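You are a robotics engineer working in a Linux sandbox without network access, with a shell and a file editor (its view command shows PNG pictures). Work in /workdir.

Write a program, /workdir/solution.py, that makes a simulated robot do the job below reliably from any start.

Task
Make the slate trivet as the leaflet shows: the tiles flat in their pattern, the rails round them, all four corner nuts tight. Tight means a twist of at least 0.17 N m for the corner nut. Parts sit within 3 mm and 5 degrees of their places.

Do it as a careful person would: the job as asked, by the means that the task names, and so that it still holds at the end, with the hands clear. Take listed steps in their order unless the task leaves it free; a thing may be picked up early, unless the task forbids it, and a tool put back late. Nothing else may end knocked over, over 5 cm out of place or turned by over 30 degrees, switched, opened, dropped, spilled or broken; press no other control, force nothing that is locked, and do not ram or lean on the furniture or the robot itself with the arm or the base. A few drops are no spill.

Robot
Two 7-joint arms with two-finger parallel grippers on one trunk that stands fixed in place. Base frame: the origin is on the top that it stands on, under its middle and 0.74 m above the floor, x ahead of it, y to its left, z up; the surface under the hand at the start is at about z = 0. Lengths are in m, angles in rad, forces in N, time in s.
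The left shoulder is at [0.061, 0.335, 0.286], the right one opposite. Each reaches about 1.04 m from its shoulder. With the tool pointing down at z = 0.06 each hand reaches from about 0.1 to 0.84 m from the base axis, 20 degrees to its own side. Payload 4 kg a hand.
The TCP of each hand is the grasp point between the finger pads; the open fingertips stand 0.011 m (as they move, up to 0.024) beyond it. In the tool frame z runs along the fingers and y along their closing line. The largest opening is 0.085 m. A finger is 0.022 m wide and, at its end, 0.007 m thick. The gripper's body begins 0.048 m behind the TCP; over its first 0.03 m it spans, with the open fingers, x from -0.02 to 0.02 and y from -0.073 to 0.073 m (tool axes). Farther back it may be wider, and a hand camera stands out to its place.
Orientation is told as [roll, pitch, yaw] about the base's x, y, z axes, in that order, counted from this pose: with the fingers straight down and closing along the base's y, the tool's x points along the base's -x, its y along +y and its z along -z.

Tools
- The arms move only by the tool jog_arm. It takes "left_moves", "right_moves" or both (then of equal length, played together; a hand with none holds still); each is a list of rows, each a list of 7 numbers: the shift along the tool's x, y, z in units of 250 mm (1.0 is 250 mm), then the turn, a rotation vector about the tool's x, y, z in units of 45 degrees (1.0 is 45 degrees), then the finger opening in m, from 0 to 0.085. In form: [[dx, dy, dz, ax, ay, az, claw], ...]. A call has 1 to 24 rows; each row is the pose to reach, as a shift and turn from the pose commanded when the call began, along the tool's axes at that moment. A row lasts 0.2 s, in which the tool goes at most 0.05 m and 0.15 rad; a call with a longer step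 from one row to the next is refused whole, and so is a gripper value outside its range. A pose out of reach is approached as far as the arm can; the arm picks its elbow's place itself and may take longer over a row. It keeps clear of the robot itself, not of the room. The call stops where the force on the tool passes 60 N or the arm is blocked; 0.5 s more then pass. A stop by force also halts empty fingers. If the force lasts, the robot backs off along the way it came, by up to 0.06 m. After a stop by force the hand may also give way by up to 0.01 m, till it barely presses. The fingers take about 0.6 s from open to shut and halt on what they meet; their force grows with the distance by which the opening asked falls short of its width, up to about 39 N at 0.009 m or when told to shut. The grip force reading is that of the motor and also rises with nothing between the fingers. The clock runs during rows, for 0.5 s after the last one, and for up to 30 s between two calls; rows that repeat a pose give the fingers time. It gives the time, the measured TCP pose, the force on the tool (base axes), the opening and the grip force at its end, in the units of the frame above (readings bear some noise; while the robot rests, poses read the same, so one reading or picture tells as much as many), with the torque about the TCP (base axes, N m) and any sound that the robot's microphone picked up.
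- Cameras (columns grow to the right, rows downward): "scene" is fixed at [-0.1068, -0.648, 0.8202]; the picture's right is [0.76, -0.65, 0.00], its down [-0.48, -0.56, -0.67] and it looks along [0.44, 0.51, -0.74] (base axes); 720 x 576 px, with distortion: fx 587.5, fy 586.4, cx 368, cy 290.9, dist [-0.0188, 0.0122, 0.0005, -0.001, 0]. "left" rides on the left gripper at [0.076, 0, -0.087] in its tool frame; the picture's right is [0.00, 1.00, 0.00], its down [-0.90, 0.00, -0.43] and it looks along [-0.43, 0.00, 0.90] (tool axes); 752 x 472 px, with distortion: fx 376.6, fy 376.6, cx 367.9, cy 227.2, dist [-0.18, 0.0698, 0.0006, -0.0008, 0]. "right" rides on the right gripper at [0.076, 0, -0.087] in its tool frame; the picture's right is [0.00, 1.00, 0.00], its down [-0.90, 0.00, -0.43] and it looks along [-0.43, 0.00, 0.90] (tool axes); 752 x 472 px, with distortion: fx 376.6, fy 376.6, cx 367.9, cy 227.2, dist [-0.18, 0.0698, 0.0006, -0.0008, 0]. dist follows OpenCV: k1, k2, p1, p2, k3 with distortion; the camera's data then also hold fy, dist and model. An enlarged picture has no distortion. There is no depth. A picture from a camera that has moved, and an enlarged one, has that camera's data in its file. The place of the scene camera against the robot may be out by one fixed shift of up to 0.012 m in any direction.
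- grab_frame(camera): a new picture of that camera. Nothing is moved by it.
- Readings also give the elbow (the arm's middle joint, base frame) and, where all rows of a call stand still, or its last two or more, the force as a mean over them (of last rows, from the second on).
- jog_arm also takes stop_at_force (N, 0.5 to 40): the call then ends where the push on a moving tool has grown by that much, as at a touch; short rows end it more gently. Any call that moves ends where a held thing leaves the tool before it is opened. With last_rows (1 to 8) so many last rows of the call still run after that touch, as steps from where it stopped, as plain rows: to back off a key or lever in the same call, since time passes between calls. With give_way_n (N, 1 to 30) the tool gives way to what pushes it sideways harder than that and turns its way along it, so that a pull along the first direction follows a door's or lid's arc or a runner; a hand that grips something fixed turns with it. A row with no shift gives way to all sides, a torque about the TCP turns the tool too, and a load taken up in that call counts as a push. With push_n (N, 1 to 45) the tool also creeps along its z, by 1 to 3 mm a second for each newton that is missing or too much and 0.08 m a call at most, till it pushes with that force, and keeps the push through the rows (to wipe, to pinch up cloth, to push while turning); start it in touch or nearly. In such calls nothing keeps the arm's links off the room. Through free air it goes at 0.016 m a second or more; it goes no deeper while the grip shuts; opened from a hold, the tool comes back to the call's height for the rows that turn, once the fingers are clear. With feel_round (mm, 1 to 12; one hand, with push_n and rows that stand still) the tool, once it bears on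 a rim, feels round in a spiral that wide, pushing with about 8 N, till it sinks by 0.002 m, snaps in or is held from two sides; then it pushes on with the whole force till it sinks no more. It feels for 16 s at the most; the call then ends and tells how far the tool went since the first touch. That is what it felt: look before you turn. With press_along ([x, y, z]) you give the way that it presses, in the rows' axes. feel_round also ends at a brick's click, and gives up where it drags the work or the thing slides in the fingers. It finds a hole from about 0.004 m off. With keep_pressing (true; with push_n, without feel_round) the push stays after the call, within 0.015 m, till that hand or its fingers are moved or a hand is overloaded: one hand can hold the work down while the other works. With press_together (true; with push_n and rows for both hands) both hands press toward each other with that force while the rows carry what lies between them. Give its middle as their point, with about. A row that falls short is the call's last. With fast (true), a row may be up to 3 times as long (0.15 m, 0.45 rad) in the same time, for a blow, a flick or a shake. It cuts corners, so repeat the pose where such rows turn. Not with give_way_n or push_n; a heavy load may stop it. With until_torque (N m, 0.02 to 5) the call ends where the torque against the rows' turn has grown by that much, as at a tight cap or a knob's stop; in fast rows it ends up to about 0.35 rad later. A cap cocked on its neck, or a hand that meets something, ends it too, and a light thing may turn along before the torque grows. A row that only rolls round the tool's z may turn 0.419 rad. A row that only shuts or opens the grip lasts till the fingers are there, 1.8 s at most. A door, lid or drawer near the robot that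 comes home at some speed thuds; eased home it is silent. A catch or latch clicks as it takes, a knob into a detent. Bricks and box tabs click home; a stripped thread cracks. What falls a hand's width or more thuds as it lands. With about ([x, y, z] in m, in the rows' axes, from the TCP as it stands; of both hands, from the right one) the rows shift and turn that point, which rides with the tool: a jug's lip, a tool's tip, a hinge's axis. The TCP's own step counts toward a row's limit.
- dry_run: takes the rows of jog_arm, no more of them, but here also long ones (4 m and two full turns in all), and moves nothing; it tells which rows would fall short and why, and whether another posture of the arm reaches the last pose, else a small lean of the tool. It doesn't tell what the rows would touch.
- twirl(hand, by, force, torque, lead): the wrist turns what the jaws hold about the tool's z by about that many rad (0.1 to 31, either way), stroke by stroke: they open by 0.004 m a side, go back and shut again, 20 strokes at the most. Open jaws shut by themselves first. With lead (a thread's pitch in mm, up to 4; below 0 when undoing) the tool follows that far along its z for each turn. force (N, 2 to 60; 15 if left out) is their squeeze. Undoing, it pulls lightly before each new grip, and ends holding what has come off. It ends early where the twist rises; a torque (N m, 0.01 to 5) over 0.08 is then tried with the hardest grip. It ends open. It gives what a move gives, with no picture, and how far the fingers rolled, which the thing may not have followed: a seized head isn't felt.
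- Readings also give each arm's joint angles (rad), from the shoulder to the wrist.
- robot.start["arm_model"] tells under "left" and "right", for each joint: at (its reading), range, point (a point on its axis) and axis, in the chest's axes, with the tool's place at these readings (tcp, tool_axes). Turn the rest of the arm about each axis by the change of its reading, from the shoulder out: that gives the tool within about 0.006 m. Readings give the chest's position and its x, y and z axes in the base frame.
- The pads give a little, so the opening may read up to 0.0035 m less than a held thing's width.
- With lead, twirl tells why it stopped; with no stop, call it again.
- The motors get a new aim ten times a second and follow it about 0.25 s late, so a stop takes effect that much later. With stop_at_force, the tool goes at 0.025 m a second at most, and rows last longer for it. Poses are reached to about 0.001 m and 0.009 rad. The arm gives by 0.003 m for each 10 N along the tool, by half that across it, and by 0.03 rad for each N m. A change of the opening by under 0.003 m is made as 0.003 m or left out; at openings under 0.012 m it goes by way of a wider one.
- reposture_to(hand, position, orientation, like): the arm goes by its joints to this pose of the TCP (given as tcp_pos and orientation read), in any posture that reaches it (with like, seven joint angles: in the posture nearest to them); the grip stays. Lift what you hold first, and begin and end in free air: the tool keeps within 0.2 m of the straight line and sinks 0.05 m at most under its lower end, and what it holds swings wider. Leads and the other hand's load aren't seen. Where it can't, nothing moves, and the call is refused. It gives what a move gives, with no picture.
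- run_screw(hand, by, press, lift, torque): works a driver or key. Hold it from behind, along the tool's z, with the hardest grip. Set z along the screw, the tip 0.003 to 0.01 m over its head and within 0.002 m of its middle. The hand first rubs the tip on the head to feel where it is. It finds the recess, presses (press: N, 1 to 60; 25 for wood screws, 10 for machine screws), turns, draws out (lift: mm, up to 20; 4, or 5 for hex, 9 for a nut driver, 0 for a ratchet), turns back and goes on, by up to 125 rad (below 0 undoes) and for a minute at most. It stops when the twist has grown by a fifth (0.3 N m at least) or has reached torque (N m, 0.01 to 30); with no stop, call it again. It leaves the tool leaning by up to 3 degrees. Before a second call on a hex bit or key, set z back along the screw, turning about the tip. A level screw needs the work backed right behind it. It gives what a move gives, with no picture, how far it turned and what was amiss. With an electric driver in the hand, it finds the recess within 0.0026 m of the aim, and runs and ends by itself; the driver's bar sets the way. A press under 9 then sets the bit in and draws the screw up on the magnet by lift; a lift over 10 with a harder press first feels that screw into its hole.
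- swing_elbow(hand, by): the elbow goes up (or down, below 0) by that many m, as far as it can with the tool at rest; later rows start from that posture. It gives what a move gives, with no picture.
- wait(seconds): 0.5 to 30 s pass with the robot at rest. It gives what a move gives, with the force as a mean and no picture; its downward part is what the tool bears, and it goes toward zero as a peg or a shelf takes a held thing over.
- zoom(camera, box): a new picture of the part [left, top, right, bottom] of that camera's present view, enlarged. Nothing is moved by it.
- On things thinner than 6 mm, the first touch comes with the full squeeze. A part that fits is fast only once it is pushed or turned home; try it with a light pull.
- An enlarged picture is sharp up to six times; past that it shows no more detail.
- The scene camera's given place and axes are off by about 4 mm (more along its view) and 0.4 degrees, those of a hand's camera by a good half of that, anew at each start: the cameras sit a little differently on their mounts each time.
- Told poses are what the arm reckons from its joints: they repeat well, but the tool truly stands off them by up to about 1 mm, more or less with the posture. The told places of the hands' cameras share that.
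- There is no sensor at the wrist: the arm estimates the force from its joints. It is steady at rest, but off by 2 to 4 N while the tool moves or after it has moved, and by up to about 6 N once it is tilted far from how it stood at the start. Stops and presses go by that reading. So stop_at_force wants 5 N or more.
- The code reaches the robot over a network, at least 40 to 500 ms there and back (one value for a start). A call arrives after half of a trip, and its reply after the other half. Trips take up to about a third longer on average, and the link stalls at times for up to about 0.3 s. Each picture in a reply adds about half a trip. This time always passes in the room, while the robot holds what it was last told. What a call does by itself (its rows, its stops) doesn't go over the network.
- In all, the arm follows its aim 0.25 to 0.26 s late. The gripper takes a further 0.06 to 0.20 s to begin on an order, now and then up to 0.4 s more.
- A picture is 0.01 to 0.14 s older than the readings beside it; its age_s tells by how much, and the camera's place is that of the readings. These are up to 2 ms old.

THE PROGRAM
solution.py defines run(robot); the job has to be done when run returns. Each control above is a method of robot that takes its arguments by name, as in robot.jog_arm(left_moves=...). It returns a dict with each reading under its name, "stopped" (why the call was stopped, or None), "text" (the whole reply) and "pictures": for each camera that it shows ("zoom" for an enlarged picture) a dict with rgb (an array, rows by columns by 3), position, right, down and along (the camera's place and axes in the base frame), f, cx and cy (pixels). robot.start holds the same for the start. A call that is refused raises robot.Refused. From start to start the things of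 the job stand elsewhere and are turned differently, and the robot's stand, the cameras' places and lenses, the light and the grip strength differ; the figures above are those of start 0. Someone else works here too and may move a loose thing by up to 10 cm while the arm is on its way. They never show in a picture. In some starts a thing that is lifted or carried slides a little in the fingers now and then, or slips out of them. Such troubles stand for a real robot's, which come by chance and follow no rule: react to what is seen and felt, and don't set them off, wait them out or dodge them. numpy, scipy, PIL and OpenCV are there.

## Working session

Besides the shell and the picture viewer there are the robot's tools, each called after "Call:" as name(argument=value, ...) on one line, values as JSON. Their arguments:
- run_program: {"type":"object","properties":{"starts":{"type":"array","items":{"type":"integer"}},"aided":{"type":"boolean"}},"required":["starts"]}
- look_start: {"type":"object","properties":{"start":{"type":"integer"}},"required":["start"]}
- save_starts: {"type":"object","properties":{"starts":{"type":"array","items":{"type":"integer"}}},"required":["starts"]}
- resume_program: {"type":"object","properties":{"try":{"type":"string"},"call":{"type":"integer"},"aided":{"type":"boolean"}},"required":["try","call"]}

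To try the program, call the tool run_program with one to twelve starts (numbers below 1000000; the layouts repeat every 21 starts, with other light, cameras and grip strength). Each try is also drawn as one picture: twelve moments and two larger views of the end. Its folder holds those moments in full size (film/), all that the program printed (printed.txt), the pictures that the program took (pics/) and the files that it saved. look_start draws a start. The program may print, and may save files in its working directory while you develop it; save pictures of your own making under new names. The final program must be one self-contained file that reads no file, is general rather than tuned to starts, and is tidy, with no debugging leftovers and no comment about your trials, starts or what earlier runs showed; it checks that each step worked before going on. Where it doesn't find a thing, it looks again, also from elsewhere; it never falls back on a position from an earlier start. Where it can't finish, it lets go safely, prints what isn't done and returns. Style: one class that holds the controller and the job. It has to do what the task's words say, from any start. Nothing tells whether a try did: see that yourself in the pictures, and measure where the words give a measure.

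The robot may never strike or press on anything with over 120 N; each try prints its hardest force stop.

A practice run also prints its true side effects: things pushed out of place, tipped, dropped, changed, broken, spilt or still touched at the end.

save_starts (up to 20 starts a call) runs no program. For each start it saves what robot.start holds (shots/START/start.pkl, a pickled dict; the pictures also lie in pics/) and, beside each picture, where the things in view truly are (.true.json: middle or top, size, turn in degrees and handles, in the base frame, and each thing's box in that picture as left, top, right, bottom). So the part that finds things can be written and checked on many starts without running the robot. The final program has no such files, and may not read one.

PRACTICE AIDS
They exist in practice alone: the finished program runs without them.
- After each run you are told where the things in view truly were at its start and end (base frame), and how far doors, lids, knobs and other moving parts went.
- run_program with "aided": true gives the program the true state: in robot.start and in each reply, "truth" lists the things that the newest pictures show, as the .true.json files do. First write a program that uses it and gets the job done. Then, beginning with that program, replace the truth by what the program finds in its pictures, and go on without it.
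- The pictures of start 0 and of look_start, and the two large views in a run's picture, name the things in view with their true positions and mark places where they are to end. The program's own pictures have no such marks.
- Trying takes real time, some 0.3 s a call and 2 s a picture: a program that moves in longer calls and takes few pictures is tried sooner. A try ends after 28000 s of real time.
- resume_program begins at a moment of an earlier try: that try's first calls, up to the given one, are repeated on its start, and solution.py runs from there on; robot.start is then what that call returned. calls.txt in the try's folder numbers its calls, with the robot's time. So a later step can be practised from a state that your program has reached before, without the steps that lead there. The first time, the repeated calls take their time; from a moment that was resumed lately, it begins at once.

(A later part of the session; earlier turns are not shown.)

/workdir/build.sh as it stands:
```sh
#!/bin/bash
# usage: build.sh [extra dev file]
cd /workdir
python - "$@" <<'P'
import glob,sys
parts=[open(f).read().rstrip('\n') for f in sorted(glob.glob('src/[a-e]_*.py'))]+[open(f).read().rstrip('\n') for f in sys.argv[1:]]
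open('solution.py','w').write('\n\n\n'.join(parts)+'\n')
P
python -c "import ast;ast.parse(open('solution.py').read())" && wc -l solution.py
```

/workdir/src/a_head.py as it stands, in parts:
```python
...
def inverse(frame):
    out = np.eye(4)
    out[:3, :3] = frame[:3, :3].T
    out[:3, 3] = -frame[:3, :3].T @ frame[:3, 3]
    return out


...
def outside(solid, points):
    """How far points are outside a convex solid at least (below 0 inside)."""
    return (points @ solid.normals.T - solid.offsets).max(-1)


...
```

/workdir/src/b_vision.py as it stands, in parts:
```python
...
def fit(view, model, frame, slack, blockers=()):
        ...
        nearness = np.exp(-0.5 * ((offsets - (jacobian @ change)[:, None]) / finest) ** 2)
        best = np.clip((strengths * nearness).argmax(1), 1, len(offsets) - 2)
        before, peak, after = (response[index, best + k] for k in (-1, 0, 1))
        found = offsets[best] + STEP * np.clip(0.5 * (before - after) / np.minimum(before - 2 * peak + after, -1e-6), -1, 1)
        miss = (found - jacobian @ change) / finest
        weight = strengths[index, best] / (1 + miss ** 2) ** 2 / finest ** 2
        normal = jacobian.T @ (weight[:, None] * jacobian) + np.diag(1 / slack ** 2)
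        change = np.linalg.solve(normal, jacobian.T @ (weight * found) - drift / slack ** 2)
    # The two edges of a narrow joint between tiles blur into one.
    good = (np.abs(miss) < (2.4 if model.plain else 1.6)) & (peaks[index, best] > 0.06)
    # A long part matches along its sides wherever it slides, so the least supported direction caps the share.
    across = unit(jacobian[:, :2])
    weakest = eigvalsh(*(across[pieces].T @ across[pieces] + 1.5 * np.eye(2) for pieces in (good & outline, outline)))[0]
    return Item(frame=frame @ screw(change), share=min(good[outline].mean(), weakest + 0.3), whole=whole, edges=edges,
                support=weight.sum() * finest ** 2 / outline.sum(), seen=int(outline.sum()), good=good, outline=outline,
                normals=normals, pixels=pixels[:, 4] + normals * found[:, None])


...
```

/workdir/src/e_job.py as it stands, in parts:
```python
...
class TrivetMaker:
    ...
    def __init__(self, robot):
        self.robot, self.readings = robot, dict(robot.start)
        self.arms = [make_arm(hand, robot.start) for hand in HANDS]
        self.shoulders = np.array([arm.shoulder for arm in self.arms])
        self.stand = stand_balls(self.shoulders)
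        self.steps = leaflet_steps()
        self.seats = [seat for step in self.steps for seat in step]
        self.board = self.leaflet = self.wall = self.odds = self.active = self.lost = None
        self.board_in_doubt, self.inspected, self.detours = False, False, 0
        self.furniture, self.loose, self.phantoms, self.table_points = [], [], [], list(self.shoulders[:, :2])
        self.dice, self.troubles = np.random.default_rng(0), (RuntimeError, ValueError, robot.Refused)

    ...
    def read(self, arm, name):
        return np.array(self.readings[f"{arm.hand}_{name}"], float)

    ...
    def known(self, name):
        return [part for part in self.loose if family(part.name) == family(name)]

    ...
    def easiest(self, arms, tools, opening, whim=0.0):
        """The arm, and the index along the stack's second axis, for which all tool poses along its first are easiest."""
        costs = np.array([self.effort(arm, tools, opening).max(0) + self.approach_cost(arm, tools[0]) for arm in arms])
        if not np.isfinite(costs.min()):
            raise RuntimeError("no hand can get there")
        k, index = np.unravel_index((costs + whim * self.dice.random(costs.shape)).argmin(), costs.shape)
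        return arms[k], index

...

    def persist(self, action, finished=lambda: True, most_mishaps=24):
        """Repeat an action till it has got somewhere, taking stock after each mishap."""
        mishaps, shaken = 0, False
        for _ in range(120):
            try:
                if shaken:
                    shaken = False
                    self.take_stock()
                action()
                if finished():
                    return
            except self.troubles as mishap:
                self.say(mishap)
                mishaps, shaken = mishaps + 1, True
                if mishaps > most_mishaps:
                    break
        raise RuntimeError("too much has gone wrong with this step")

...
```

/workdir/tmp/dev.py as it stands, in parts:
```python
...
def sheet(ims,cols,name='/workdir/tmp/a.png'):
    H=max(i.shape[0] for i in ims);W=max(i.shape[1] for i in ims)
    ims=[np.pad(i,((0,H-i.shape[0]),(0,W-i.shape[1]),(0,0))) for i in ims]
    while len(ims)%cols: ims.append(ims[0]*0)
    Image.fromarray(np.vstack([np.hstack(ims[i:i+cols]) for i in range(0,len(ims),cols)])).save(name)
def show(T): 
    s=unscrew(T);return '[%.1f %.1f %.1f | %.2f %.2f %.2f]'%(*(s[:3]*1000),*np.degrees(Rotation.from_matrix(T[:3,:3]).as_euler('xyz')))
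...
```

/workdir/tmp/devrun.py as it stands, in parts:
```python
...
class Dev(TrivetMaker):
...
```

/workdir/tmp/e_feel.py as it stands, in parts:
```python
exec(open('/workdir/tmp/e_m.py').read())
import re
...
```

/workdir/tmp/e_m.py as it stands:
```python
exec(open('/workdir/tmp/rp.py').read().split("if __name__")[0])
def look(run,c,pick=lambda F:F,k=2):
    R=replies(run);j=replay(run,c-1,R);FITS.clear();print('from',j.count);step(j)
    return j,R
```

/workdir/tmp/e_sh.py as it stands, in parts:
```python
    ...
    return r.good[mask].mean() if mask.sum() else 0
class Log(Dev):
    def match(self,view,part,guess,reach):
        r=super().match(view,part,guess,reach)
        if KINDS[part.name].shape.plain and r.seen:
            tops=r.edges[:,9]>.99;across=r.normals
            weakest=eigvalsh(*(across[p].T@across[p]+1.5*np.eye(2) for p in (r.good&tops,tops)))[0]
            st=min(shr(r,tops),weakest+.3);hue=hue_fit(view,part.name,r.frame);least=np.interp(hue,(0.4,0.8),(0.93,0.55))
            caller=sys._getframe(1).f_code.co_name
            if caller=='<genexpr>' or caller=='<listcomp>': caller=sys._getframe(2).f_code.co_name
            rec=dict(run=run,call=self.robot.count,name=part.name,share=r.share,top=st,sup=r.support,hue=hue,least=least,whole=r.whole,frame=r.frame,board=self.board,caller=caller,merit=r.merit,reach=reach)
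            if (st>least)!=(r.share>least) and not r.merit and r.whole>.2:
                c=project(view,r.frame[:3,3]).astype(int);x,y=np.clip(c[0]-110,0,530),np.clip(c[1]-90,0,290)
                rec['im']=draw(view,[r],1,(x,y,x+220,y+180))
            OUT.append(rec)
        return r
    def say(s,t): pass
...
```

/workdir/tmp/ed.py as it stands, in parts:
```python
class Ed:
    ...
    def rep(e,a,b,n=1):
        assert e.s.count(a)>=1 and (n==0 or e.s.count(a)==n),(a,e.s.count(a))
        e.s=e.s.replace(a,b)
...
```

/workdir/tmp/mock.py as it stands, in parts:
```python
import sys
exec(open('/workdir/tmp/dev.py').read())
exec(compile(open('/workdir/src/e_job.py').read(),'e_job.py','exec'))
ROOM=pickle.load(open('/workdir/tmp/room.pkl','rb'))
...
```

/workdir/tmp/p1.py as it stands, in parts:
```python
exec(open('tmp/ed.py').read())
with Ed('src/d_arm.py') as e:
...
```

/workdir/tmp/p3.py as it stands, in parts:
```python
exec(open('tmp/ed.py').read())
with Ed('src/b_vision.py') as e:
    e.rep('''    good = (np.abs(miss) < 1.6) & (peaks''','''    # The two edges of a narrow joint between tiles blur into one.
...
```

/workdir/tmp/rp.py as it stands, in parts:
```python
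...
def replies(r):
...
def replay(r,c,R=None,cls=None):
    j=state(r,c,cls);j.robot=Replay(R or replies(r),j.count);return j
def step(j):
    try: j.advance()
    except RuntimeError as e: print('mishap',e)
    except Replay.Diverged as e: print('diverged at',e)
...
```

```bash
cd /workdir; sed -i 's/^class Log(Dev):/class Log(Dev):\n    detours=0/' tmp/e_sh.py; export OMP_NUM_THREADS=1 OPENBLAS_NUM_THREADS=1; sleep 60; cat tmp/s0.txt; (python tmp/e_sh.py 26_26 26_32 > tmp/s0.txt 2>&1 &) ; python tmp/e_sh.py 26_36 26_41 26_39 2>&1 | tail -4; cat tmp/s0.txt
cat > tmp/e_sh2.py <<'E'
exec(open('/workdir/tmp/dev.py').read())
A=[r for f in sorted(glob.glob('/workdir/tmp/sh_*.pkl')) for r in pickle.load(open(f,'rb'))]
print(len(A));ims=[];seen=set()
for r in A:
    if 'im' in r:
        key=(r['run'],r['call'],r['name'],tuple((r['frame'][:3,3]*300).round()))
        if key in seen or (r['run']=='30_27' and r['call']>380): continue
        seen.add(key)
        print(len(ims),r['run'],r['call'],r['name'],r['caller'],'share %.2f top %.2f sup %.2f hue %.2f whole %.2f'%(r['share'],r['top'],r['sup'],r['hue'],r['whole']),show(inverse(r['board'])@r['frame']))
        im=r['im'].copy();cv2.putText(im,str(len(ims)),(2,14),0,.5,(0,255,0));ims.append(im)
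sheet(ims[:42],7)
E
python tmp/e_sh2.py
```

```text
30_22 309
30_24 268
30_25 280
30_27 430
Traceback (most recent call last):
  File "/workdir/tmp/e_sh.py", line 30, in <module>
    FITS.clear()
         ~~~~~^^
  File "e_job.py", line 1144, in advance
AttributeError: 'Log' object has no attribute 'detours'
26_36 270
26_41 256
26_39 282
26_26 318
26_32 358
3987
0 26_32 235 beige tile spot share 0.42 top 0.59 sup 0.35 hue 0.89 whole 0.89 [54.2 -40.7 -0.2 | -0.00 0.00 89.90]
1 26_32 264 beige tile spot share 0.48 top 0.69 sup 0.33 hue 0.89 whole 0.89 [-54.2 -39.2 -0.0 | 0.00 0.00 0.32]
2 26_36 222 beige tile spot share 0.46 top 0.56 sup 0.31 hue 0.90 whole 1.00 [53.8 -39.1 0.0 | 0.00 0.00 90.04]
3 26_36 259 beige tile spot share 0.51 top 0.61 sup 0.31 hue 0.86 whole 1.00 [-54.7 38.5 0.1 | -0.00 0.00 -90.42]
4 26_41 234 beige tile spot share 0.41 top 0.58 sup 0.35 hue 0.90 whole 0.86 [54.0 -40.1 -0.1 | 0.00 -0.00 89.87]
5 30_22 179 beige tile spot share 0.47 top 0.68 sup 0.36 hue 0.89 whole 0.86 [54.5 -39.4 -0.1 | 0.00 0.00 89.92]
6 30_22 272 black tile spot share 0.50 top 0.79 sup 0.46 hue 1.00 whole 0.82 [90.0 34.6 -0.0 | -0.00 0.00 0.01]
7 30_25 288 beige tile spot share 0.45 top 0.60 sup 0.35 hue 0.92 whole 0.89 [54.1 -39.8 -0.1 | -0.00 -0.00 90.14]
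8 30_27 207 beige tile spot share 0.44 top 0.60 sup 0.34 hue 0.89 whole 0.86 [54.2 -39.4 -0.2 | -0.00 -0.00 90.14]
9 30_27 254 beige tile spot share 0.41 top 0.59 sup 0.33 hue 0.91 whole 0.86 [-54.6 -39.0 0.1 | 0.00 0.00 0.15]
10 30_27 256 beige tile strays share 0.47 top 0.65 sup 0.11 hue 0.72 whole 0.49 [-324.5 -199.3 -18.4 | -0.23 -0.26 -43.53]
11 30_27 260 beige tile strays share 0.28 top 0.69 sup 0.24 hue 0.66 whole 1.00 [660.8 -100.6 -18.4 | 0.23 0.26 137.27]
12 30_27 264 beige tile strays share 0.34 top 0.77 sup 0.33 hue 1.00 whole 0.82 [-220.5 498.1 -22.5 | 0.26 -0.23 -132.74]
13 30_27 353 black tile spot share 0.32 top 0.64 sup 0.48 hue 1.00 whole 0.82 [89.8 35.8 -0.0 | 0.00 0.00 0.15]
14 30_27 362 black tile strays share 0.53 top 0.91 sup 0.43 hue 1.00 whole 1.00 [92.9 40.3 12.8 | 7.55 -1.05 -1.66]
15 30_27 364 black tile spot share 0.43 top 0.64 sup 0.51 hue 1.00 whole 0.82 [89.8 35.9 -0.0 | 0.00 0.00 0.16]
16 30_27 367 black tile strays share 0.46 top 0.85 sup 0.52 hue 1.00 whole 0.78 [93.2 38.4 12.6 | 3.14 -2.38 -0.75]
17 30_27 372 black tile strays share 0.48 top 0.88 sup 0.50 hue 1.00 whole 0.81 [93.0 37.8 12.5 | 3.18 -2.77 -0.80]
18 30_27 377 black tile strays share 0.49 top 0.88 sup 0.44 hue 1.00 whole 1.00 [92.7 39.9 13.1 | 7.24 -1.07 -1.59]
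19 30_31 168 green tile spot share 0.68 top 0.70 sup 0.27 hue 0.65 whole 0.97 [-44.3 -9.9 0.0 | 0.00 0.00 -135.09]
20 30_49 167 green tile spot share 0.55 top 0.60 sup 0.28 hue 0.75 whole 1.00 [-43.6 -9.1 -0.0 | -0.00 -0.00 -135.12]
21 30_55 230 beige tile spot share 0.46 top 0.59 sup 0.30 hue 0.86 whole 1.00 [54.7 39.8 0.0 | -0.00 -0.00 179.85]
22 30_55 260 beige tile spot share 0.42 top 0.56 sup 0.34 hue 0.86 whole 0.89 [53.7 -39.6 -0.1 | -0.00 0.00 89.87]
```

```bash
cd /workdir; rm -rf tmp/src_t; cp -r src tmp/src_t; python - <<'E'
exec(open('tmp/ed.py').read())
with Ed('tmp/src_t/b_vision.py') as e:
    e.rep("normals=normals, pixels=","miss=miss, peak=peaks[index, best], across=across, worth=(worth*np.ones_like(peaks))[index,best], normals=normals, pixels=")
s=open('tmp/e_sh.py').read()
a=s.index("            tops=");b=s.index("hue=hue_fit")
s=s[:a]+"""            g=(r.miss>-2.4)&(r.miss<4)&(r.peak>.06);across=r.across
            weakest=eigvalsh(*(across[p].T@across[p]+1.5*np.eye(2) for p in (g&r.outline,r.outline)))[0]
            st=min(g[r.outline].mean(),weakest+.3);"""+s[b:]
open('tmp/e_sh.py','w').write(s)
E
export OMP_NUM_THREADS=1 OPENBLAS_NUM_THREADS=1 SRC=/workdir/tmp/src_t
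python tmp/e_sh.py 30_22 30_24 30_25 30_27 26_26 26_32 > tmp/s0.txt 2>&1 & python tmp/e_sh.py 30_29 30_31 30_55 30_49 26_36 26_41 26_39 2>&1 | tail -3; wait; python tmp/e_sh2.py
```

```text
26_36 270
26_41 256
26_39 282
3987
0 26_26 752 black tile spot share 0.44 top 0.56 sup 0.30 hue 1.00 whole 0.44 [90.4 35.6 0.0 | -0.00 0.00 0.10]
1 26_32 186 green tile spot share 0.68 top 0.74 sup 0.22 hue 0.62 whole 0.97 [44.9 -10.1 -0.0 | 0.00 0.00 45.02]
2 26_39 418 orange tile spot share 0.50 top 0.75 sup 0.40 hue 1.00 whole 1.00 [-0.6 -35.2 0.0 | -0.00 0.00 -135.10]
3 26_39 434 orange tile spot share 0.50 top 0.72 sup 0.39 hue 1.00 whole 1.00 [-0.5 -35.2 -0.0 | 0.00 0.00 -135.04]
4 26_39 774 orange tile spot share 0.50 top 0.66 sup 0.37 hue 1.00 whole 1.00 [-0.5 -35.1 0.0 | -0.00 0.00 -135.07]
5 30_22 272 black tile spot share 0.50 top 0.68 sup 0.46 hue 1.00 whole 0.82 [90.0 34.6 -0.0 | -0.00 0.00 0.01]
6 30_25 161 green tile spot share 0.47 top 0.59 sup 0.22 hue 0.79 whole 1.00 [-41.2 6.2 -0.0 | -0.00 0.00 -134.68]
7 30_27 353 black tile spot share 0.32 top 0.61 sup 0.48 hue 1.00 whole 0.82 [89.8 35.8 -0.0 | 0.00 0.00 0.15]
8 30_27 357 black tile strays share 0.53 top 0.56 sup 0.30 hue 1.00 whole 0.91 [88.8 39.8 11.9 | 7.86 14.17 -0.15]
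9 30_27 357 black tile strays share 0.55 top 0.58 sup 0.31 hue 0.98 whole 0.94 [89.6 41.0 14.6 | 9.90 12.12 -0.37]
10 30_27 364 black tile spot share 0.43 top 0.79 sup 0.51 hue 1.00 whole 0.82 [89.8 35.9 -0.0 | 0.00 0.00 0.16]
```

```bash
cd /workdir; grep -n "whim\|detours" src/e_job.py; cat > tmp/p1.py <<'E'
exec(open('tmp/ed.py').read())
with Ed('src/b_vision.py') as e:
    e.rep("""    # The two edges of a narrow joint between tiles blur into one.
    good = (np.abs(miss) < (2.4 if model.plain else 1.6)) & (peaks[index, best] > 0.06)
""","""    # The two edges of a narrow joint between tiles blur into one, which lies a little outside.
    good = (np.abs(miss - 0.8) < 3.2 if model.plain else np.abs(miss) < 1.6) & (peaks[index, best] > 0.06)
""")
with Ed('src/e_job.py') as e:
    e.rep("self.board_in_doubt, self.inspected, self.detours = False, False, 0","self.board_in_doubt, self.inspected, self.detours, self.setbacks = False, False, 0, 0")
    e.rep("""        \"\"\"The arm, and the index along the stack's second axis, for which all tool poses along its first are easiest.\"\"\"
""","""        \"\"\"The arm, and the index along the stack's second axis, for which all tool poses along its first are easiest.

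        After setbacks the choice is less strict, so that what has failed isn't just repeated.
        \"\"\"
        whim += min(15, 2 * self.setbacks)
""")
    e.rep("""        mishaps, shaken = 0, False
""","""        self.setbacks, shaken = 0, False
""")
    e.rep("""                mishaps, shaken = mishaps + 1, True
                if mishaps > most_mishaps:
""","""                self.setbacks, shaken = self.setbacks + 1, True
                if self.setbacks > most_setbacks:
""")
    e.rep("most_mishaps=24","most_setbacks=24")
E
python tmp/p1.py; grep -n "setbacks" src/e_job.py; python tmp/rp.py 30_55 428 500 | cut -c1-170
```

```text
24:        self.board_in_doubt, self.inspected, self.detours = False, False, 0
553:    def easiest(self, arms, tools, opening, whim=0.0):
558:        k, index = np.unravel_index((costs + whim * self.dice.random(costs.shape)).argmin(), costs.shape)
992:        self.inspected, self.detours = False, 0
1144:        plan, limit = self.plan_pick(parts, seats), 45 + 10 * self.detours
1146:            self.detours += 1
24:        self.board_in_doubt, self.inspected, self.detours, self.setbacks = False, False, 0, 0
556:        After setbacks the choice is less strict, so that what has failed isn't just repeated.
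558:        whim += min(15, 2 * self.setbacks)
1174:    def persist(self, action, finished=lambda: True, most_setbacks=24):
1176:        self.setbacks, shaken = 0, False
1187:                self.setbacks, shaken = self.setbacks + 1, True
1188:                if self.setbacks > most_setbacks:
428 657.3 jog_ r 6  [648.3 -208.7 101.4 | -0.11 0.17 -135.33] op 0.0564 gf 0 F [-1.   0.5 -0.8] Tz -0.14  
429 657.3 grab r 0  [648.3 -208.7 101.4 | -0.11 0.17 -135.33] op 0.0564 gf 0 F [-1.   0.5 -0.8] Tz -0.14  ['475_right.png']
430 659.0 jog_ r 2  [649.0 -208.2 54.2 | 0.00 0.17 -135.33] op 0.0424 gf 0 F [-1.2  1.1 -0.6] Tz -0.17  
431 660.7 jog_ r 5 {'stop_at_force': 8} [648.6 -208.7 31.2 | 0.00 0.11 -135.33] op 0.0424 gf 0 F [-1.1  1.1 -0.5] Tz -0.04  
432 662.0 jog_ r 1  [648.7 -208.7 31.6 | 0.00 0.17 -135.33] op 0.0260 gf 27 F [-0.9  1.1 -0.4] Tz -0.06  
433 663.6 jog_ r 5  [536.5 -218.1 96.2 | 0.63 0.40 -143.41] op 0.0260 gf 27 F [-0.4  1.4 -0.2] Tz -0.11  
434 663.6 grab r 0  [536.5 -218.1 96.2 | 0.63 0.40 -143.41] op 0.0260 gf 27 F [-0.4  1.4 -0.2] Tz -0.11  ['481_right.png']
435 665.2 jog_ r 1  [536.2 -217.8 82.8 | 0.29 0.11 -143.41] op 0.0260 gf 27 F [-0.1 -0.4 -0.4] Tz -0.11  
436 665.2 grab r 0  [536.2 -217.8 82.8 | 0.29 0.11 -143.41] op 0.0260 gf 27 F [-0.1 -0.4 -0.4] Tz -0.11  ['483_right.png']
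437 666.5 jog_ r 2  [536.8 -218.5 84.0 | -0.06 -0.29 -143.53] op 0.0260 gf 26 F [-1.4  0.4 -0.9] Tz 0.06  
438 666.5 grab r 0  [536.8 -218.5 84.0 | -0.06 -0.29 -143.53] op 0.0260 gf 26 F [-1.4  0.4 -0.9] Tz 0.06  ['485_right.png']
439 669.3 jog_ r 6 {'stop_at_force': 8} [537.4 -218.1 59.7 | 0.00 0.00 -143.41] op 0.0260 gf 27 F [-1.1  1.9 -1.1] Tz 0.05 stopped in row 6 (right hand): the force on the
440 670.2 jog_ r 1  [536.7 -218.5 84.7 | 0.40 -0.29 -143.41] op 0.0260 gf 27 F [ 0.   0.  -1.3] Tz -0.17  
441 671.4 wait r 0 {'seconds': 0.5} [536.7 -218.5 84.2 | 0.40 -0.29 -143.41] op 0.0260 gf 27 F [ 0.  -0.1 -1.5] Tz -0.18  
442 673.2 repo l 0  [163.1 48.3 380.3 | 0.17 0.23 -169.82] op 0.0481 gf 0 F [-0.5 -0.7  1.2] Tz 0.06  
443 674.2 jog_ r 1  [536.4 -218.4 93.5 | 0.40 -0.29 -143.41] op 0.0260 gf 27 F [-2.   0.4 -1.1] Tz -0.17  
444 675.1 jog_ r 1  [536.4 -218.4 93.2 | 0.40 -0.29 -143.41] op 0.0260 gf 27 F [-2.   0.4 -1.1] Tz -0.18  
445 675.1 grab r 0  [536.4 -218.4 93.2 | 0.40 -0.29 -143.41] op 0.0260 gf 27 F [-2.   0.4 -1.1] Tz -0.18  ['492_right.png']
446 676.6 jog_ r 1  [536.6 -219.1 84.1 | 0.40 -0.29 -143.41] op 0.0260 gf 26 F [-0.6  0.7 -1.6] Tz 0.07  
447 676.6 grab r 0  [536.6 -219.1 84.1 | 0.40 -0.29 -143.41] op 0.0260 gf 26 F [-0.6  0.7 -1.6] Tz 0.07  ['494_right.png']
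448 679.2 jog_ r 6 {'stop_at_force': 8} [537.2 -218.6 59.5 | 0.40 -0.17 -143.41] op 0.0260 gf 27 F [-0.5  0.9  0. ] Tz -0.07 stopped in row 6 (right hand): the force on t
449 680.1 jog_ r 1  [536.4 -219.6 84.9 | 0.40 -0.29 -143.41] op 0.0260 gf 27 F [-1.5  0.7 -1.6] Tz -0.21  
450 681.2 wait r 0 {'seconds': 0.5} [536.4 -219.5 84.4 | 0.40 -0.29 -143.41] op 0.0260 gf 27 F [-1.6  0.3 -1.6] Tz -0.23  
451 682.1 jog_ r 1  [536.2 -219.8 93.2 | 0.40 -0.29 -143.41] op 0.0260 gf 27 F [-1.3  1.  -1.2] Tz 0.01  
452 683.3 wait r 0 {'seconds': 0.5} [536.3 -219.8 92.9 | 0.40 -0.29 -143.41] op 0.0260 gf 26 F [-1.4  1.  -1.1] Tz 0.03  
453 684.7 jog_ r 3  [563.9 -289.0 100.6 | -0.29 -0.29 -141.41] op 0.0260 gf 27 F [-0.6  0.8 -1.5] Tz -0.13  
454 684.7 grab r 0  [563.9 -289.0 100.6 | -0.29 -0.29 -141.41] op 0.0260 gf 27 F [-0.6  0.8 -1.5] Tz -0.13  ['501_right.png']
455 686.1 jog_ r 1  [565.2 -289.3 61.9 | -0.11 -0.29 -141.46] op 0.0260 gf 26 F [-0.3  0.9 -1.2] Tz -0.18  
456 688.4 jog_ r 8 {'stop_at_force': 7} [564.4 -289.2 31.4 | -0.11 -0.29 -141.46] op 0.0260 gf 27 F [-0.4  1.2  0. ] Tz 0.09 stopped in row 8 (right hand): the force on t
457 689.5 jog_ r 1  [564.4 -289.2 31.3 | -0.11 -0.29 -141.46] op 0.0329 gf 0 F [-0.9  1.3 -1. ] Tz 0.01  
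458 690.8 jog_ r 2  [564.8 -289.1 102.2 | -0.11 -0.23 -141.46] op 0.0329 gf 0 F [-1.4  0.4 -1. ] Tz -0.10  
459 690.8 grab r 0  [564.8 -289.1 102.2 | -0.11 -0.23 -141.46] op 0.0329 gf 0 F [-1.4  0.4 -1. ] Tz -0.10  ['506_right.png']
460 692.7 jog_ r 3  [508.8 -197.0 95.0 | 0.00 -0.29 -141.46] op 0.0141 gf 0 F [-0.3  1.2 -1. ] Tz -0.03  
461 692.7 grab r 0  [508.8 -197.0 95.0 | 0.00 -0.29 -141.46] op 0.0141 gf 0 F [-0.3  1.2 -1. ] Tz -0.03  ['508_right.png']
462 696.7 jog_ r 14  [556.7 -204.1 63.8 | -0.23 -0.06 126.51] op 0.0300 gf 0 F [-0.3 -0.2 -1.2] Tz 0.01  
463 698.2 jog_ r 4 {'stop_at_force': 8} [556.9 -203.8 46.3 | -0.23 -0.00 126.51] op 0.0300 gf 0 F [-0.6  1.  -0.8] Tz 0.09  
464 699.2 jog_ r 1  [555.1 -200.3 46.6 | -0.23 0.06 126.51] op 0.0300 gf 0 F [-0.1 -0.2  0.2] Tz -0.02  
465 701.4 jog_ r 4  [516.3 -148.2 102.3 | -0.23 -0.00 126.51] op 0.0300 gf 0 F [-0.2  0.8 -1.2] Tz -0.10  
466 701.4 grab r 0  [516.3 -148.2 102.3 | -0.23 -0.00 126.51] op 0.0300 gf 0 F [-0.2  0.8 -1.2] Tz -0.10  ['514_right.png']
467 703.8 jog_ r 2  [536.4 -173.8 66.2 | -0.23 -0.00 126.51] op 0.0141 gf 0 F [-0.5  0.9 -1.8] Tz -0.12  
468 705.3 jog_ r 4 {'stop_at_force': 6} [535.8 -173.8 56.0 | -0.23 0.00 126.62] op 0.0141 gf 0 F [-1.1  0.1  0.8] Tz -0.08 stopped in row 4 (right hand): the force on the
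469 706.4 jog_ r 2  [536.3 -173.6 55.9 | -0.11 0.00 126.62] op 0.0141 gf 1 F [-3.1  0.2  4.2] Tz -0.03  
470 707.3 jog_ r 1  [537.9 -173.5 56.2 | -0.23 0.00 126.62] op 0.0144 gf 1 F [-3.1  2.   4.2] Tz -0.11  
471 708.2 jog_ r 1  [537.7 -173.7 56.2 | -0.29 -0.11 126.57] op 0.0141 gf 0 F [-2.   3.1  3.4] Tz -0.16  
472 709.3 jog_ r 2  [516.6 -148.6 95.1 | -0.11 0.11 126.51] op 0.0141 gf 0 F [-0.9  0.4 -0.5] Tz -0.12  
473 709.3 grab r 0  [516.6 -148.6 95.1 | -0.11 0.11 126.51] op 0.0141 gf 0 F [-0.9  0.4 -0.5] Tz -0.12  ['521_right.png']
474 711.5 jog_ r 3  [468.6 -184.6 96.6 | -0.00 0.17 111.61] op 0.0141 gf 0 F [ 0.1  0.7 -0.8] Tz -0.05  
475 711.5 grab r 0  [468.6 -184.6 96.6 | -0.00 0.17 111.61] op 0.0141 gf 0 F [ 0.1  0.7 -0.8] Tz -0.05  ['523_right.png']
476 713.5 jog_ r 4  [501.7 -245.8 65.1 | 0.29 -0.29 126.62] op 0.0300 gf 0 F [ 0.   1.3 -0.5] Tz 0.15  
477 715.0 jog_ r 4 {'stop_at_force': 8} [502.2 -246.2 46.3 | 0.40 -0.17 126.57] op 0.0300 gf 0 F [-1.4  1.  -0.7] Tz -0.09  
478 715.8 jog_ r 1  [499.7 -242.4 46.3 | 0.00 0.11 127.08] op 0.0300 gf 0 F [-1.9  0.5 -0.8] Tz -0.16  
479 718.1 jog_ r 4  [460.2 -190.8 102.4 | 0.00 0.11 127.02] op 0.0300 gf 0 F [-0.5  0.5 -1.2] Tz -0.08  
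480 718.1 grab r 0  [460.2 -190.8 102.4 | 0.00 0.11 127.02] op 0.0300 gf 0 F [-0.5  0.5 -1.2] Tz -0.08  ['528_right.png']
481 722.3 jog_ r 15  [443.4 -140.7 138.8 | 0.11 -0.29 -127.37] op 0.0851 gf 0 F [-1.3  0.2 -1.6] Tz -0.12  
482 722.3 grab r 0  [443.4 -140.7 138.8 | 0.11 -0.29 -127.37] op 0.0851 gf 0 F [-1.3  0.2 -1.6] Tz -0.12  ['530_right.png']
483 726.0 jog_ r 6  [563.8 -287.9 103.4 | -0.11 -0.11 -141.52] op 0.0564 gf 0 F [-1.   1.2 -1.1] Tz -0.14  
484 726.0 grab r 0  [563.8 -287.9 103.4 | -0.11 -0.11 -141.52] op 0.0564 gf 0 F [-1.   1.2 -1.1] Tz -0.14  ['532_right.png']
485 728.4 jog_ r 2  [564.7 -290.5 53.0 | -0.11 -0.23 -141.52] op 0.0424 gf 0 F [-1.6  0.5  0.2] Tz 0.00  
486 728.4 grab r 0  [564.7 -290.5 53.0 | -0.11 -0.23 -141.52] op 0.0424 gf 0 F [-1.6  0.5  0.2] Tz 0.00  ['534_right.png']
487 730.3 jog_ r 5 {'stop_at_force': 8} [565.0 -290.2 31.0 | -0.11 -0.23 -141.52] op 0.0424 gf 0 F [-0.5  0.5  0. ] Tz 0.01  
488 732.1 jog_ r 1  [565.1 -290.2 31.4 | -0.11 -0.11 -141.52] op 0.0260 gf 26 F [-0.8  0.8 -0.5] Tz 0.01  
489 733.6 jog_ r 4  [536.9 -218.9 94.7 | 0.29 0.00 -143.30] op 0.0260 gf 27 F [-0.5  0.9  0. ] Tz -0.10  
490 733.6 grab r 0  [536.9 -218.9 94.7 | 0.29 0.00 -143.30] op 0.0260 gf 27 F [-0.5  0.9  0. ] Tz -0.10  ['538_right.png']
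491 735.1 jog_ r 1  [537.3 -218.9 83.6 | 0.52 -0.29 -143.01] op 0.0260 gf 27 F [-0.5  0.6 -0.8] Tz 0.03  
492 735.1 grab r 0  [537.3 -218.9 83.6 | 0.52 -0.29 -143.01] op 0.0260 gf 27 F [-0.5  0.6 -0.8] Tz 0.03  ['540_right.png']
493 736.5 jog_ r 2  [536.9 -218.2 83.3 | 0.29 -0.29 -143.24] op 0.0260 gf 27 F [-1.3  1.4 -1.7] Tz -0.02  
494 736.5 grab r 0  [536.9 -218.2 83.3 | 0.29 -0.29 -143.24] op 0.0260 gf 27 F [-1.3  1.4 -1.7] Tz -0.02  ['543_right.png']
495 739.0 jog_ r 6 {'stop_at_force': 8} [537.4 -218.4 59.5 | 0.29 -0.23 -143.24] op 0.0260 gf 27 F [-1.1  1.6  1.6] Tz 0.09 stopped in row 6 (right hand): the force on th
496 739.9 jog_ r 1  [536.9 -218.6 84.0 | 0.29 -0.23 -143.24] op 0.0260 gf 27 F [-0.5  0.6 -1.7] Tz -0.12  
497 741.1 wait r 0 {'seconds': 0.5} [536.9 -218.6 84.0 | 0.34 -0.23 -142.67] op 0.0260 gf 26 F [ 0.2 -0.4 -0.6] Tz -0.19  
498 742.0 jog_ r 1  [537.0 -218.8 93.3 | 0.34 -0.23 -142.67] op 0.0260 gf 27 F [-1.4  0.6 -0.1] Tz -0.03  
499 743.1 jog_ r 2  [537.0 -218.7 94.6 | 0.34 -0.23 -142.67] op 0.0260 gf 27 F [-1.1  1.  -0.3] Tz 0.05  
500 743.1 grab r 0  [537.0 -218.7 94.6 | 0.34 -0.23 -142.67] op 0.0260 gf 27 F [-1.1  1.  -0.3] Tz 0.05  ['549_right.png']
```

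```bash
cd /workdir; unset SRC; cat > tmp/e_27.py <<'E'
exec(open('/workdir/tmp/e_m.py').read())
Dev.setbacks=0
R=replies('30_27')
for c in (353,359,364,369,374,379,384):
    j=replay('30_27',c-1,R);j.troubles=(RuntimeError,);print('from',j.count)
    step(j);print([show(inverse(j.board)@p.frame) for p in j.known('black tile')])
E
python tmp/e_27.py; export OMP_NUM_THREADS=1 OPENBLAS_NUM_THREADS=1; python tmp/mock.py 0 7 | tail -3;  ./build.sh tmp/devrun.py
```

```text
from 345
['[89.8 35.8 -0.0 | 0.00 0.00 0.15]']
from 357
mishap the black tile isn't where it was
[]
from 362
['[89.8 35.9 -0.0 | 0.00 0.00 0.16]']
from 367
mishap the black tile isn't where it was
[]
from 372
mishap the black tile isn't where it was
[]
from 377
mishap the black tile isn't where it was
[]
from 382
['[89.8 35.8 -0.0 | 0.00 0.00 0.26]']
 1307.1 s  relay nut
 1543.4 s  the trivet is finished
== start 7.0: clock 1543 cpu 37 calls 482 pics 106 repost 6 drags 17 minroom (-0.002, 1000, -0.002)
2326 solution.py
```

Call:
run_program(starts=[33,35,37,38,40,48,53,60,62,47])

```text
start 33: the program ran to its end; ended at 1618 s after 787 calls; force stops 0; side effects: none; picture: runs/031_start33/film.png
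truly, at the start (base frame, m): trivet board middle [0.402, -0.14, 0.025], turned -89.0 degrees; long rail middle [0.141, -0.13, 0.008], turned 92.0 degrees; short rail middle [0.35, 0.057, 0.008], turned 0.0 degrees; long rail middle [0.234, -0.173, 0.008], turned -89.0 degrees; short rail middle [0.402, -0.336, 0.008], turned 4.0 degrees; orange square tile middle [0.258, 0.119, 0.006], turned 153.0 degrees; orange square tile middle [0.146, -0.582, 0.006], turned 97.0 degrees; green square tile middle [0.283, -0.418, 0.006], turned -102.0 degrees; green square tile middle [0.225, 0.329, 0.006], turned 150.0 degrees; beige corner tile middle [0.569, 0.242, 0.006], turned -99.0 degrees; beige corner tile middle [0.325, -0.508, 0.006], turned -105.0 degrees; beige corner tile middle [0.457, -0.432, 0.006], turned -68.0 degrees; beige corner tile middle [0.393, 0.136, 0.006], turned -104.0 degrees; black end tile middle [0.46, -0.533, 0.006], turned 72.0 degrees; grey end tile middle [0.268, 0.206, 0.006], turned -65.0 degrees; grey end tile middle [0.517, 0.111, 0.006], turned -178.0 degrees
truly, at the end (base frame, m): trivet board middle [0.401, -0.141, 0.025], turned -89.0 degrees; long rail middle [0.485, -0.14, 0.028], turned 91.0 degrees; short rail middle [0.4, -0.015, 0.028], turned 0.0 degrees; long rail middle [0.318, -0.141, 0.028], turned -89.0 degrees; short rail middle [0.403, -0.266, 0.028], turned 1.0 degrees; orange square tile middle [0.367, -0.141, 0.026], turned 136.0 degrees; orange square tile middle [0.435, -0.14, 0.026], turned 46.0 degrees; green square tile middle [0.402, -0.176, 0.026], turned -134.0 degrees; green square tile middle [0.401, -0.106, 0.026], turned 46.0 degrees; beige corner tile middle [0.438, -0.103, 0.026], turned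 -180.0 degrees; beige corner tile middle [0.439, -0.177, 0.026], turned 91.0 degrees; beige corner tile middle [0.365, -0.178, 0.026], turned 1.0 degrees; beige corner tile middle [0.364, -0.104, 0.026], turned -89.0 degrees; black end tile middle [0.438, -0.23, 0.026], turned 91.0 degrees; grey end tile middle [0.435, -0.051, 0.026], turned -90.0 degrees; grey end tile middle [0.368, -0.231, 0.026], turned 91.0 degrees
 tile laid, 0.4 mm and 0.0 degrees off
  586.2 s  [360] the short rail stopped 16 mm above its place
  606.1 s  [381] the short rail stopped 17 mm above its place
  608.6 s  [383] the end tiles may be in the short rail's way
  635.3 s  [403] black tile laid, 0.1 mm and 0.3 degrees off
  643.3 s  [410] grey tile laid, 0.4 mm and 0.1 degrees off
  647.8 s  [412] the black tile needs a closer look
  651.0 s  [414] black tile laid, 1.1 mm and 0.0 degrees off
  653.6 s  [416] the black tile needs a closer look
  656.8 s  [418] black tile laid, 1.2 mm and 0.1 degrees off
  678.4 s  [435] the short rail stopped 17 mm above its place
  686.7 s  [443] the short rail stopped 17 mm above its place
  689.0 s  [445] the end tiles may be in the short rail's way
  709.0 s  [460] black tile laid, 0.2 mm and 0.5 degrees off
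  717.4 s  [467] grey tile laid, 0.5 mm and 0.2 degrees off
  737.9 s  [480] the short rail stopped 3 mm above its place
  767.0 s  [505] short rail laid, 1.9 mm and 0.4 degrees off
  802.9 s  [528] short rail laid, 0.5 mm and 0.4 degrees off
  833.6 s  [548] nut laid, 1.1 mm and 0.0 degrees off
 1054.2 s  [588] nut tight
 1079.6 s  [606] nut laid, 1.1 mm and 0.0 degrees off
 1288.9 s  [644] nut tight
 1363.9 s  [677] the nut isn't where it was
 1371.3 s  [681] no hand can touch the nut
 1411.0 s  [698] the right hand has no clear way
 1431.4 s  [708] no hand can touch the nut
 1469.9 s  [723] the top of the tipped nut isn't felt where it should be
 1477.4 s  [727] no hand can touch the nut
 1483.9 s  [731] no hand can touch the nut
 1495.4 s  [736] the left hand has no clear way
 1496.7 s  [737] no hand can touch the nut
 1501.5 s  [740] no hand can touch the nut
 1519.8 s  [746] the left hand has no clear way
 1525.2 s  [748] the right hand has no clear way
 1534.0 s  [751] the left hand has no clear way
 1535.3 s  [752] no hand can touch the nut
 1540.2 s  [755] no hand can touch the nut
 1563.7 s  [763] the left hand has no clear way
 1566.3 s  [765] no hand can touch the nut
 1576.3 s  [769] the left hand has no clear way
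 1581.1 s  [771] the left hand has no clear way
 1586.0 s  [773] the left hand has no clear way
 1590.9 s  [775] the left hand has no clear way
 1592.2 s  [776] no hand can touch the nut
 1604.8 s  [781] the left hand has no clear way
 1610.1 s  [783] the left hand has no clear way
 1615.3 s  [785] the left hand has no clear way
 1615.3 s  [785] giving up: too much has gone wrong with this step
 1618.1 s  [787] not done: nut, nut

start 35: the program ran to its end; ended at 1692 s after 699 calls; force stops 0; side effects: none; picture: runs/031_start35/film.png
truly, at the start (base frame, m): trivet board middle [0.43, 0.011, 0.025], turned -88.0 degrees; long rail middle [0.104, -0.018, 0.008], turned 101.0 degrees; short rail middle [0.422, 0.198, 0.008], turned 3.0 degrees; long rail middle [0.289, 0.003, 0.008], turned -92.0 degrees; short rail middle [0.351, -0.179, 0.008], turned -2.0 degrees; orange square tile middle [0.338, -0.47, 0.006], turned 171.0 degrees; green square tile middle [0.333, -0.265, 0.006], turned -61.0 degrees; green square tile middle [0.456, 0.372, 0.006], turned -19.0 degrees; beige corner tile middle [0.389, 0.275, 0.006], turned -109.0 degrees; beige corner tile middle [0.327, -0.366, 0.006], turned 41.0 degrees; beige corner tile middle [0.434, -0.273, 0.006], turned 170.0 degrees; beige corner tile middle [0.328, 0.51, 0.006], turned 98.0 degrees; black end tile middle [0.218, -0.304, 0.006], turned 120.0 degrees; grey end tile middle [0.287, 0.353, 0.006], turned 43.0 degrees; grey end tile middle [0.603, 0.266, 0.006], turned 136.0 degrees; black end tile middle [0.509, -0.402, 0.006], turned 93.0 degrees
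truly, at the end (base frame, m): trivet board middle [0.43, 0.011, 0.025], turned -88.0 degrees; long rail middle [0.514, 0.014, 0.028], turned 92.0 degrees; short rail middle [0.427, 0.136, 0.028], turned 2.0 degrees; long rail middle [0.347, 0.008, 0.028], turned -88.0 degrees; short rail middle [0.434, -0.114, 0.028], turned 2.0 degrees; orange square tile middle [0.396, 0.01, 0.026], turned -43.0 degrees; orange square tile middle [0.464, 0.013, 0.026], turned -133.0 degrees; green square tile middle [0.432, -0.024, 0.026], turned -43.0 degrees; green square tile middle [0.429, 0.046, 0.026], turned -43.0 degrees; beige corner tile middle [0.392, 0.046, 0.026], turned -88.0 degrees; beige corner tile middle [0.395, -0.027, 0.026], turned 2.0 degrees; beige corner tile middle [0.466, 0.05, 0.026], turned -178.0 degrees; beige corner tile middle [0.469, -0.024, 0.026], turned 92.0 degrees; black end tile middle [0.391, 0.099, 0.026], turned 92.0 degrees; grey end tile middle [0.399, -0.08, 0.026], turned -88.0 degrees; grey end tile middle [0.461, 0.102, 0.026], turned 92.0 degrees
  131.8 s  [53] long rail laid, 1.4 mm and 0.2 degrees off
  142.8 s  [59] the long rail slipped out of the left hand
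  181.7 s  [86] long rail laid, 2.2 mm and 0.3 degrees off
  203.9 s  [100] orange tile laid, 0.9 mm and 0.8 degrees off
  238.5 s  [120] orange tile laid, 0.4 mm and 0.0 degrees off
  267.9 s  [141] green tile laid, 0.6 mm and 0.0 degrees off
  299.0 s  [164] green tile laid, 0.8 mm and 0.1 degrees off
  339.1 s  [195] beige tile laid, 0.4 mm and 0.0 degrees off
  376.5 s  [219] beige tile laid, 0.4 mm and 0.2 degrees off
  407.0 s  [239] beige tile laid, 0.2 mm and 0.2 degrees off
  443.9 s  [266] beige tile laid, 0.6 mm and 0.2 degrees off
  487.0 s  [299] black tile laid, 0.1 mm and 0.2 degrees off
  499.3 s  [305] the black tile slipped out of the right hand
  545.6 s  [338] black tile laid, 0.9 mm and 0.0 degrees off
  584.1 s  [364] grey tile laid, 1.1 mm and 0.2 degrees off
  620.4 s  [387] grey tile laid, 0.7 mm and 0.2 degrees off
  623.7 s  [389] the black tile needs a closer look
  626.9 s  [391] black tile laid, 1.0 mm and 0.1 degrees off
  629.1 s  [393] the black tile needs a closer look
  648.5 s  [408] black tile laid, 1.2 mm and 0.3 degrees off
  682.3 s  [434] short rail laid, 1.1 mm and 0.2 degrees off
  714.5 s  [455] short rail laid, 0.2 mm and 0.4 degrees off
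  736.5 s  [472] nut laid, 0.6 mm and 0.0 degrees off
  963.9 s  [512] nut tight
  998.4 s  [534] nut laid, 0.4 mm and 0.0 degrees off
 1207.3 s  [572] nut tight
 1226.5 s  [588] nut laid, 1.0 mm and 0.0 degrees off
 1435.1 s  [626] nut tight
 1476.8 s  [657] nut laid, 0.9 mm and 0.0 degrees off
 1684.2 s  [695] nut tight
 1692.0 s  [699] the trivet is finished

start 37: the program ran to its end; ended at 1560 s after 670 calls; force stops 0; side effects: none; picture: runs/031_start37/film.png
truly, at the start (base frame, m): trivet board middle [0.388, -0.141, 0.025], turned -91.0 degrees; long rail middle [0.165, -0.115, 0.008], turned -95.0 degrees; short rail middle [0.381, 0.05, 0.008], turned 10.0 degrees; long rail middle [0.252, -0.161, 0.008], turned -91.0 degrees; short rail middle [0.624, -0.573, 0.008], turned 176.0 degrees; orange square tile middle [0.518, 0.327, 0.006], turned -108.0 degrees; orange square tile middle [0.257, -0.353, 0.006], turned 167.0 degrees; green square tile middle [0.331, -0.359, 0.006], turned 175.0 degrees; beige corner tile middle [0.533, 0.158, 0.006], turned -35.0 degrees; beige corner tile middle [0.26, -0.616, 0.006], turned -64.0 degrees; beige corner tile middle [0.452, -0.452, 0.006], turned -62.0 degrees; beige corner tile middle [0.365, 0.371, 0.006], turned -57.0 degrees; black end tile middle [0.161, -0.424, 0.006], turned 69.0 degrees; grey end tile middle [0.287, 0.189, 0.006], turned 123.0 degrees; grey end tile middle [0.392, 0.163, 0.006], turned 3.0 degrees; black end tile middle [0.26, -0.486, 0.006], turned 101.0 degrees
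truly, at the end (base frame, m): trivet board middle [0.389, -0.141, 0.025], turned -91.0 degrees; long rail middle [0.305, -0.14, 0.028], turned -91.0 degrees; short rail middle [0.391, -0.016, 0.028], turned -1.0 degrees; long rail middle [0.472, -0.143, 0.028], turned -91.0 degrees; short rail middle [0.386, -0.267, 0.028], turned 179.0 degrees; orange square tile middle [0.424, -0.142, 0.026], turned -136.0 degrees; orange square tile middle [0.354, -0.14, 0.026], turned 134.0 degrees; green square tile middle [0.388, -0.177, 0.026], turned -136.0 degrees; green square tile middle [0.39, -0.107, 0.026], turned -46.0 degrees; beige corner tile middle [0.352, -0.104, 0.026], turned -91.0 degrees; beige corner tile middle [0.425, -0.179, 0.026], turned 89.0 degrees; beige corner tile middle [0.35, -0.178, 0.026], turned -1.0 degrees; beige corner tile middle [0.426, -0.105, 0.026], turned 179.0 degrees; black end tile middle [0.354, -0.05, 0.026], turned 89.0 degrees; grey end tile middle [0.425, -0.052, 0.026], turned 89.0 degrees; grey end tile middle [0.351, -0.23, 0.026], turned -91.0 degrees
  139.6 s  [55] long rail laid, 0.4 mm and 0.1 degrees off
  166.0 s  [77] long rail laid, 0.6 mm and 0.2 degrees off
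  197.2 s  [103] orange tile laid, 0.7 mm and 0.1 degrees off
  233.0 s  [132] orange tile laid, 0.5 mm and 0.2 degrees off
  266.9 s  [161] green tile laid, 0.2 mm and 0.1 degrees off
  305.1 s  [191] green tile laid, 1.2 mm and 0.4 degrees off
  329.8 s  [210] beige tile laid, 0.5 mm and 0.0 degrees off
  353.8 s  [230] beige tile laid, 0.0 mm and 0.5 degrees off
  386.6 s  [252] beige tile laid, 0.1 mm and 0.1 degrees off
  417.9 s  [276] beige tile laid, 0.5 mm and 0.2 degrees off
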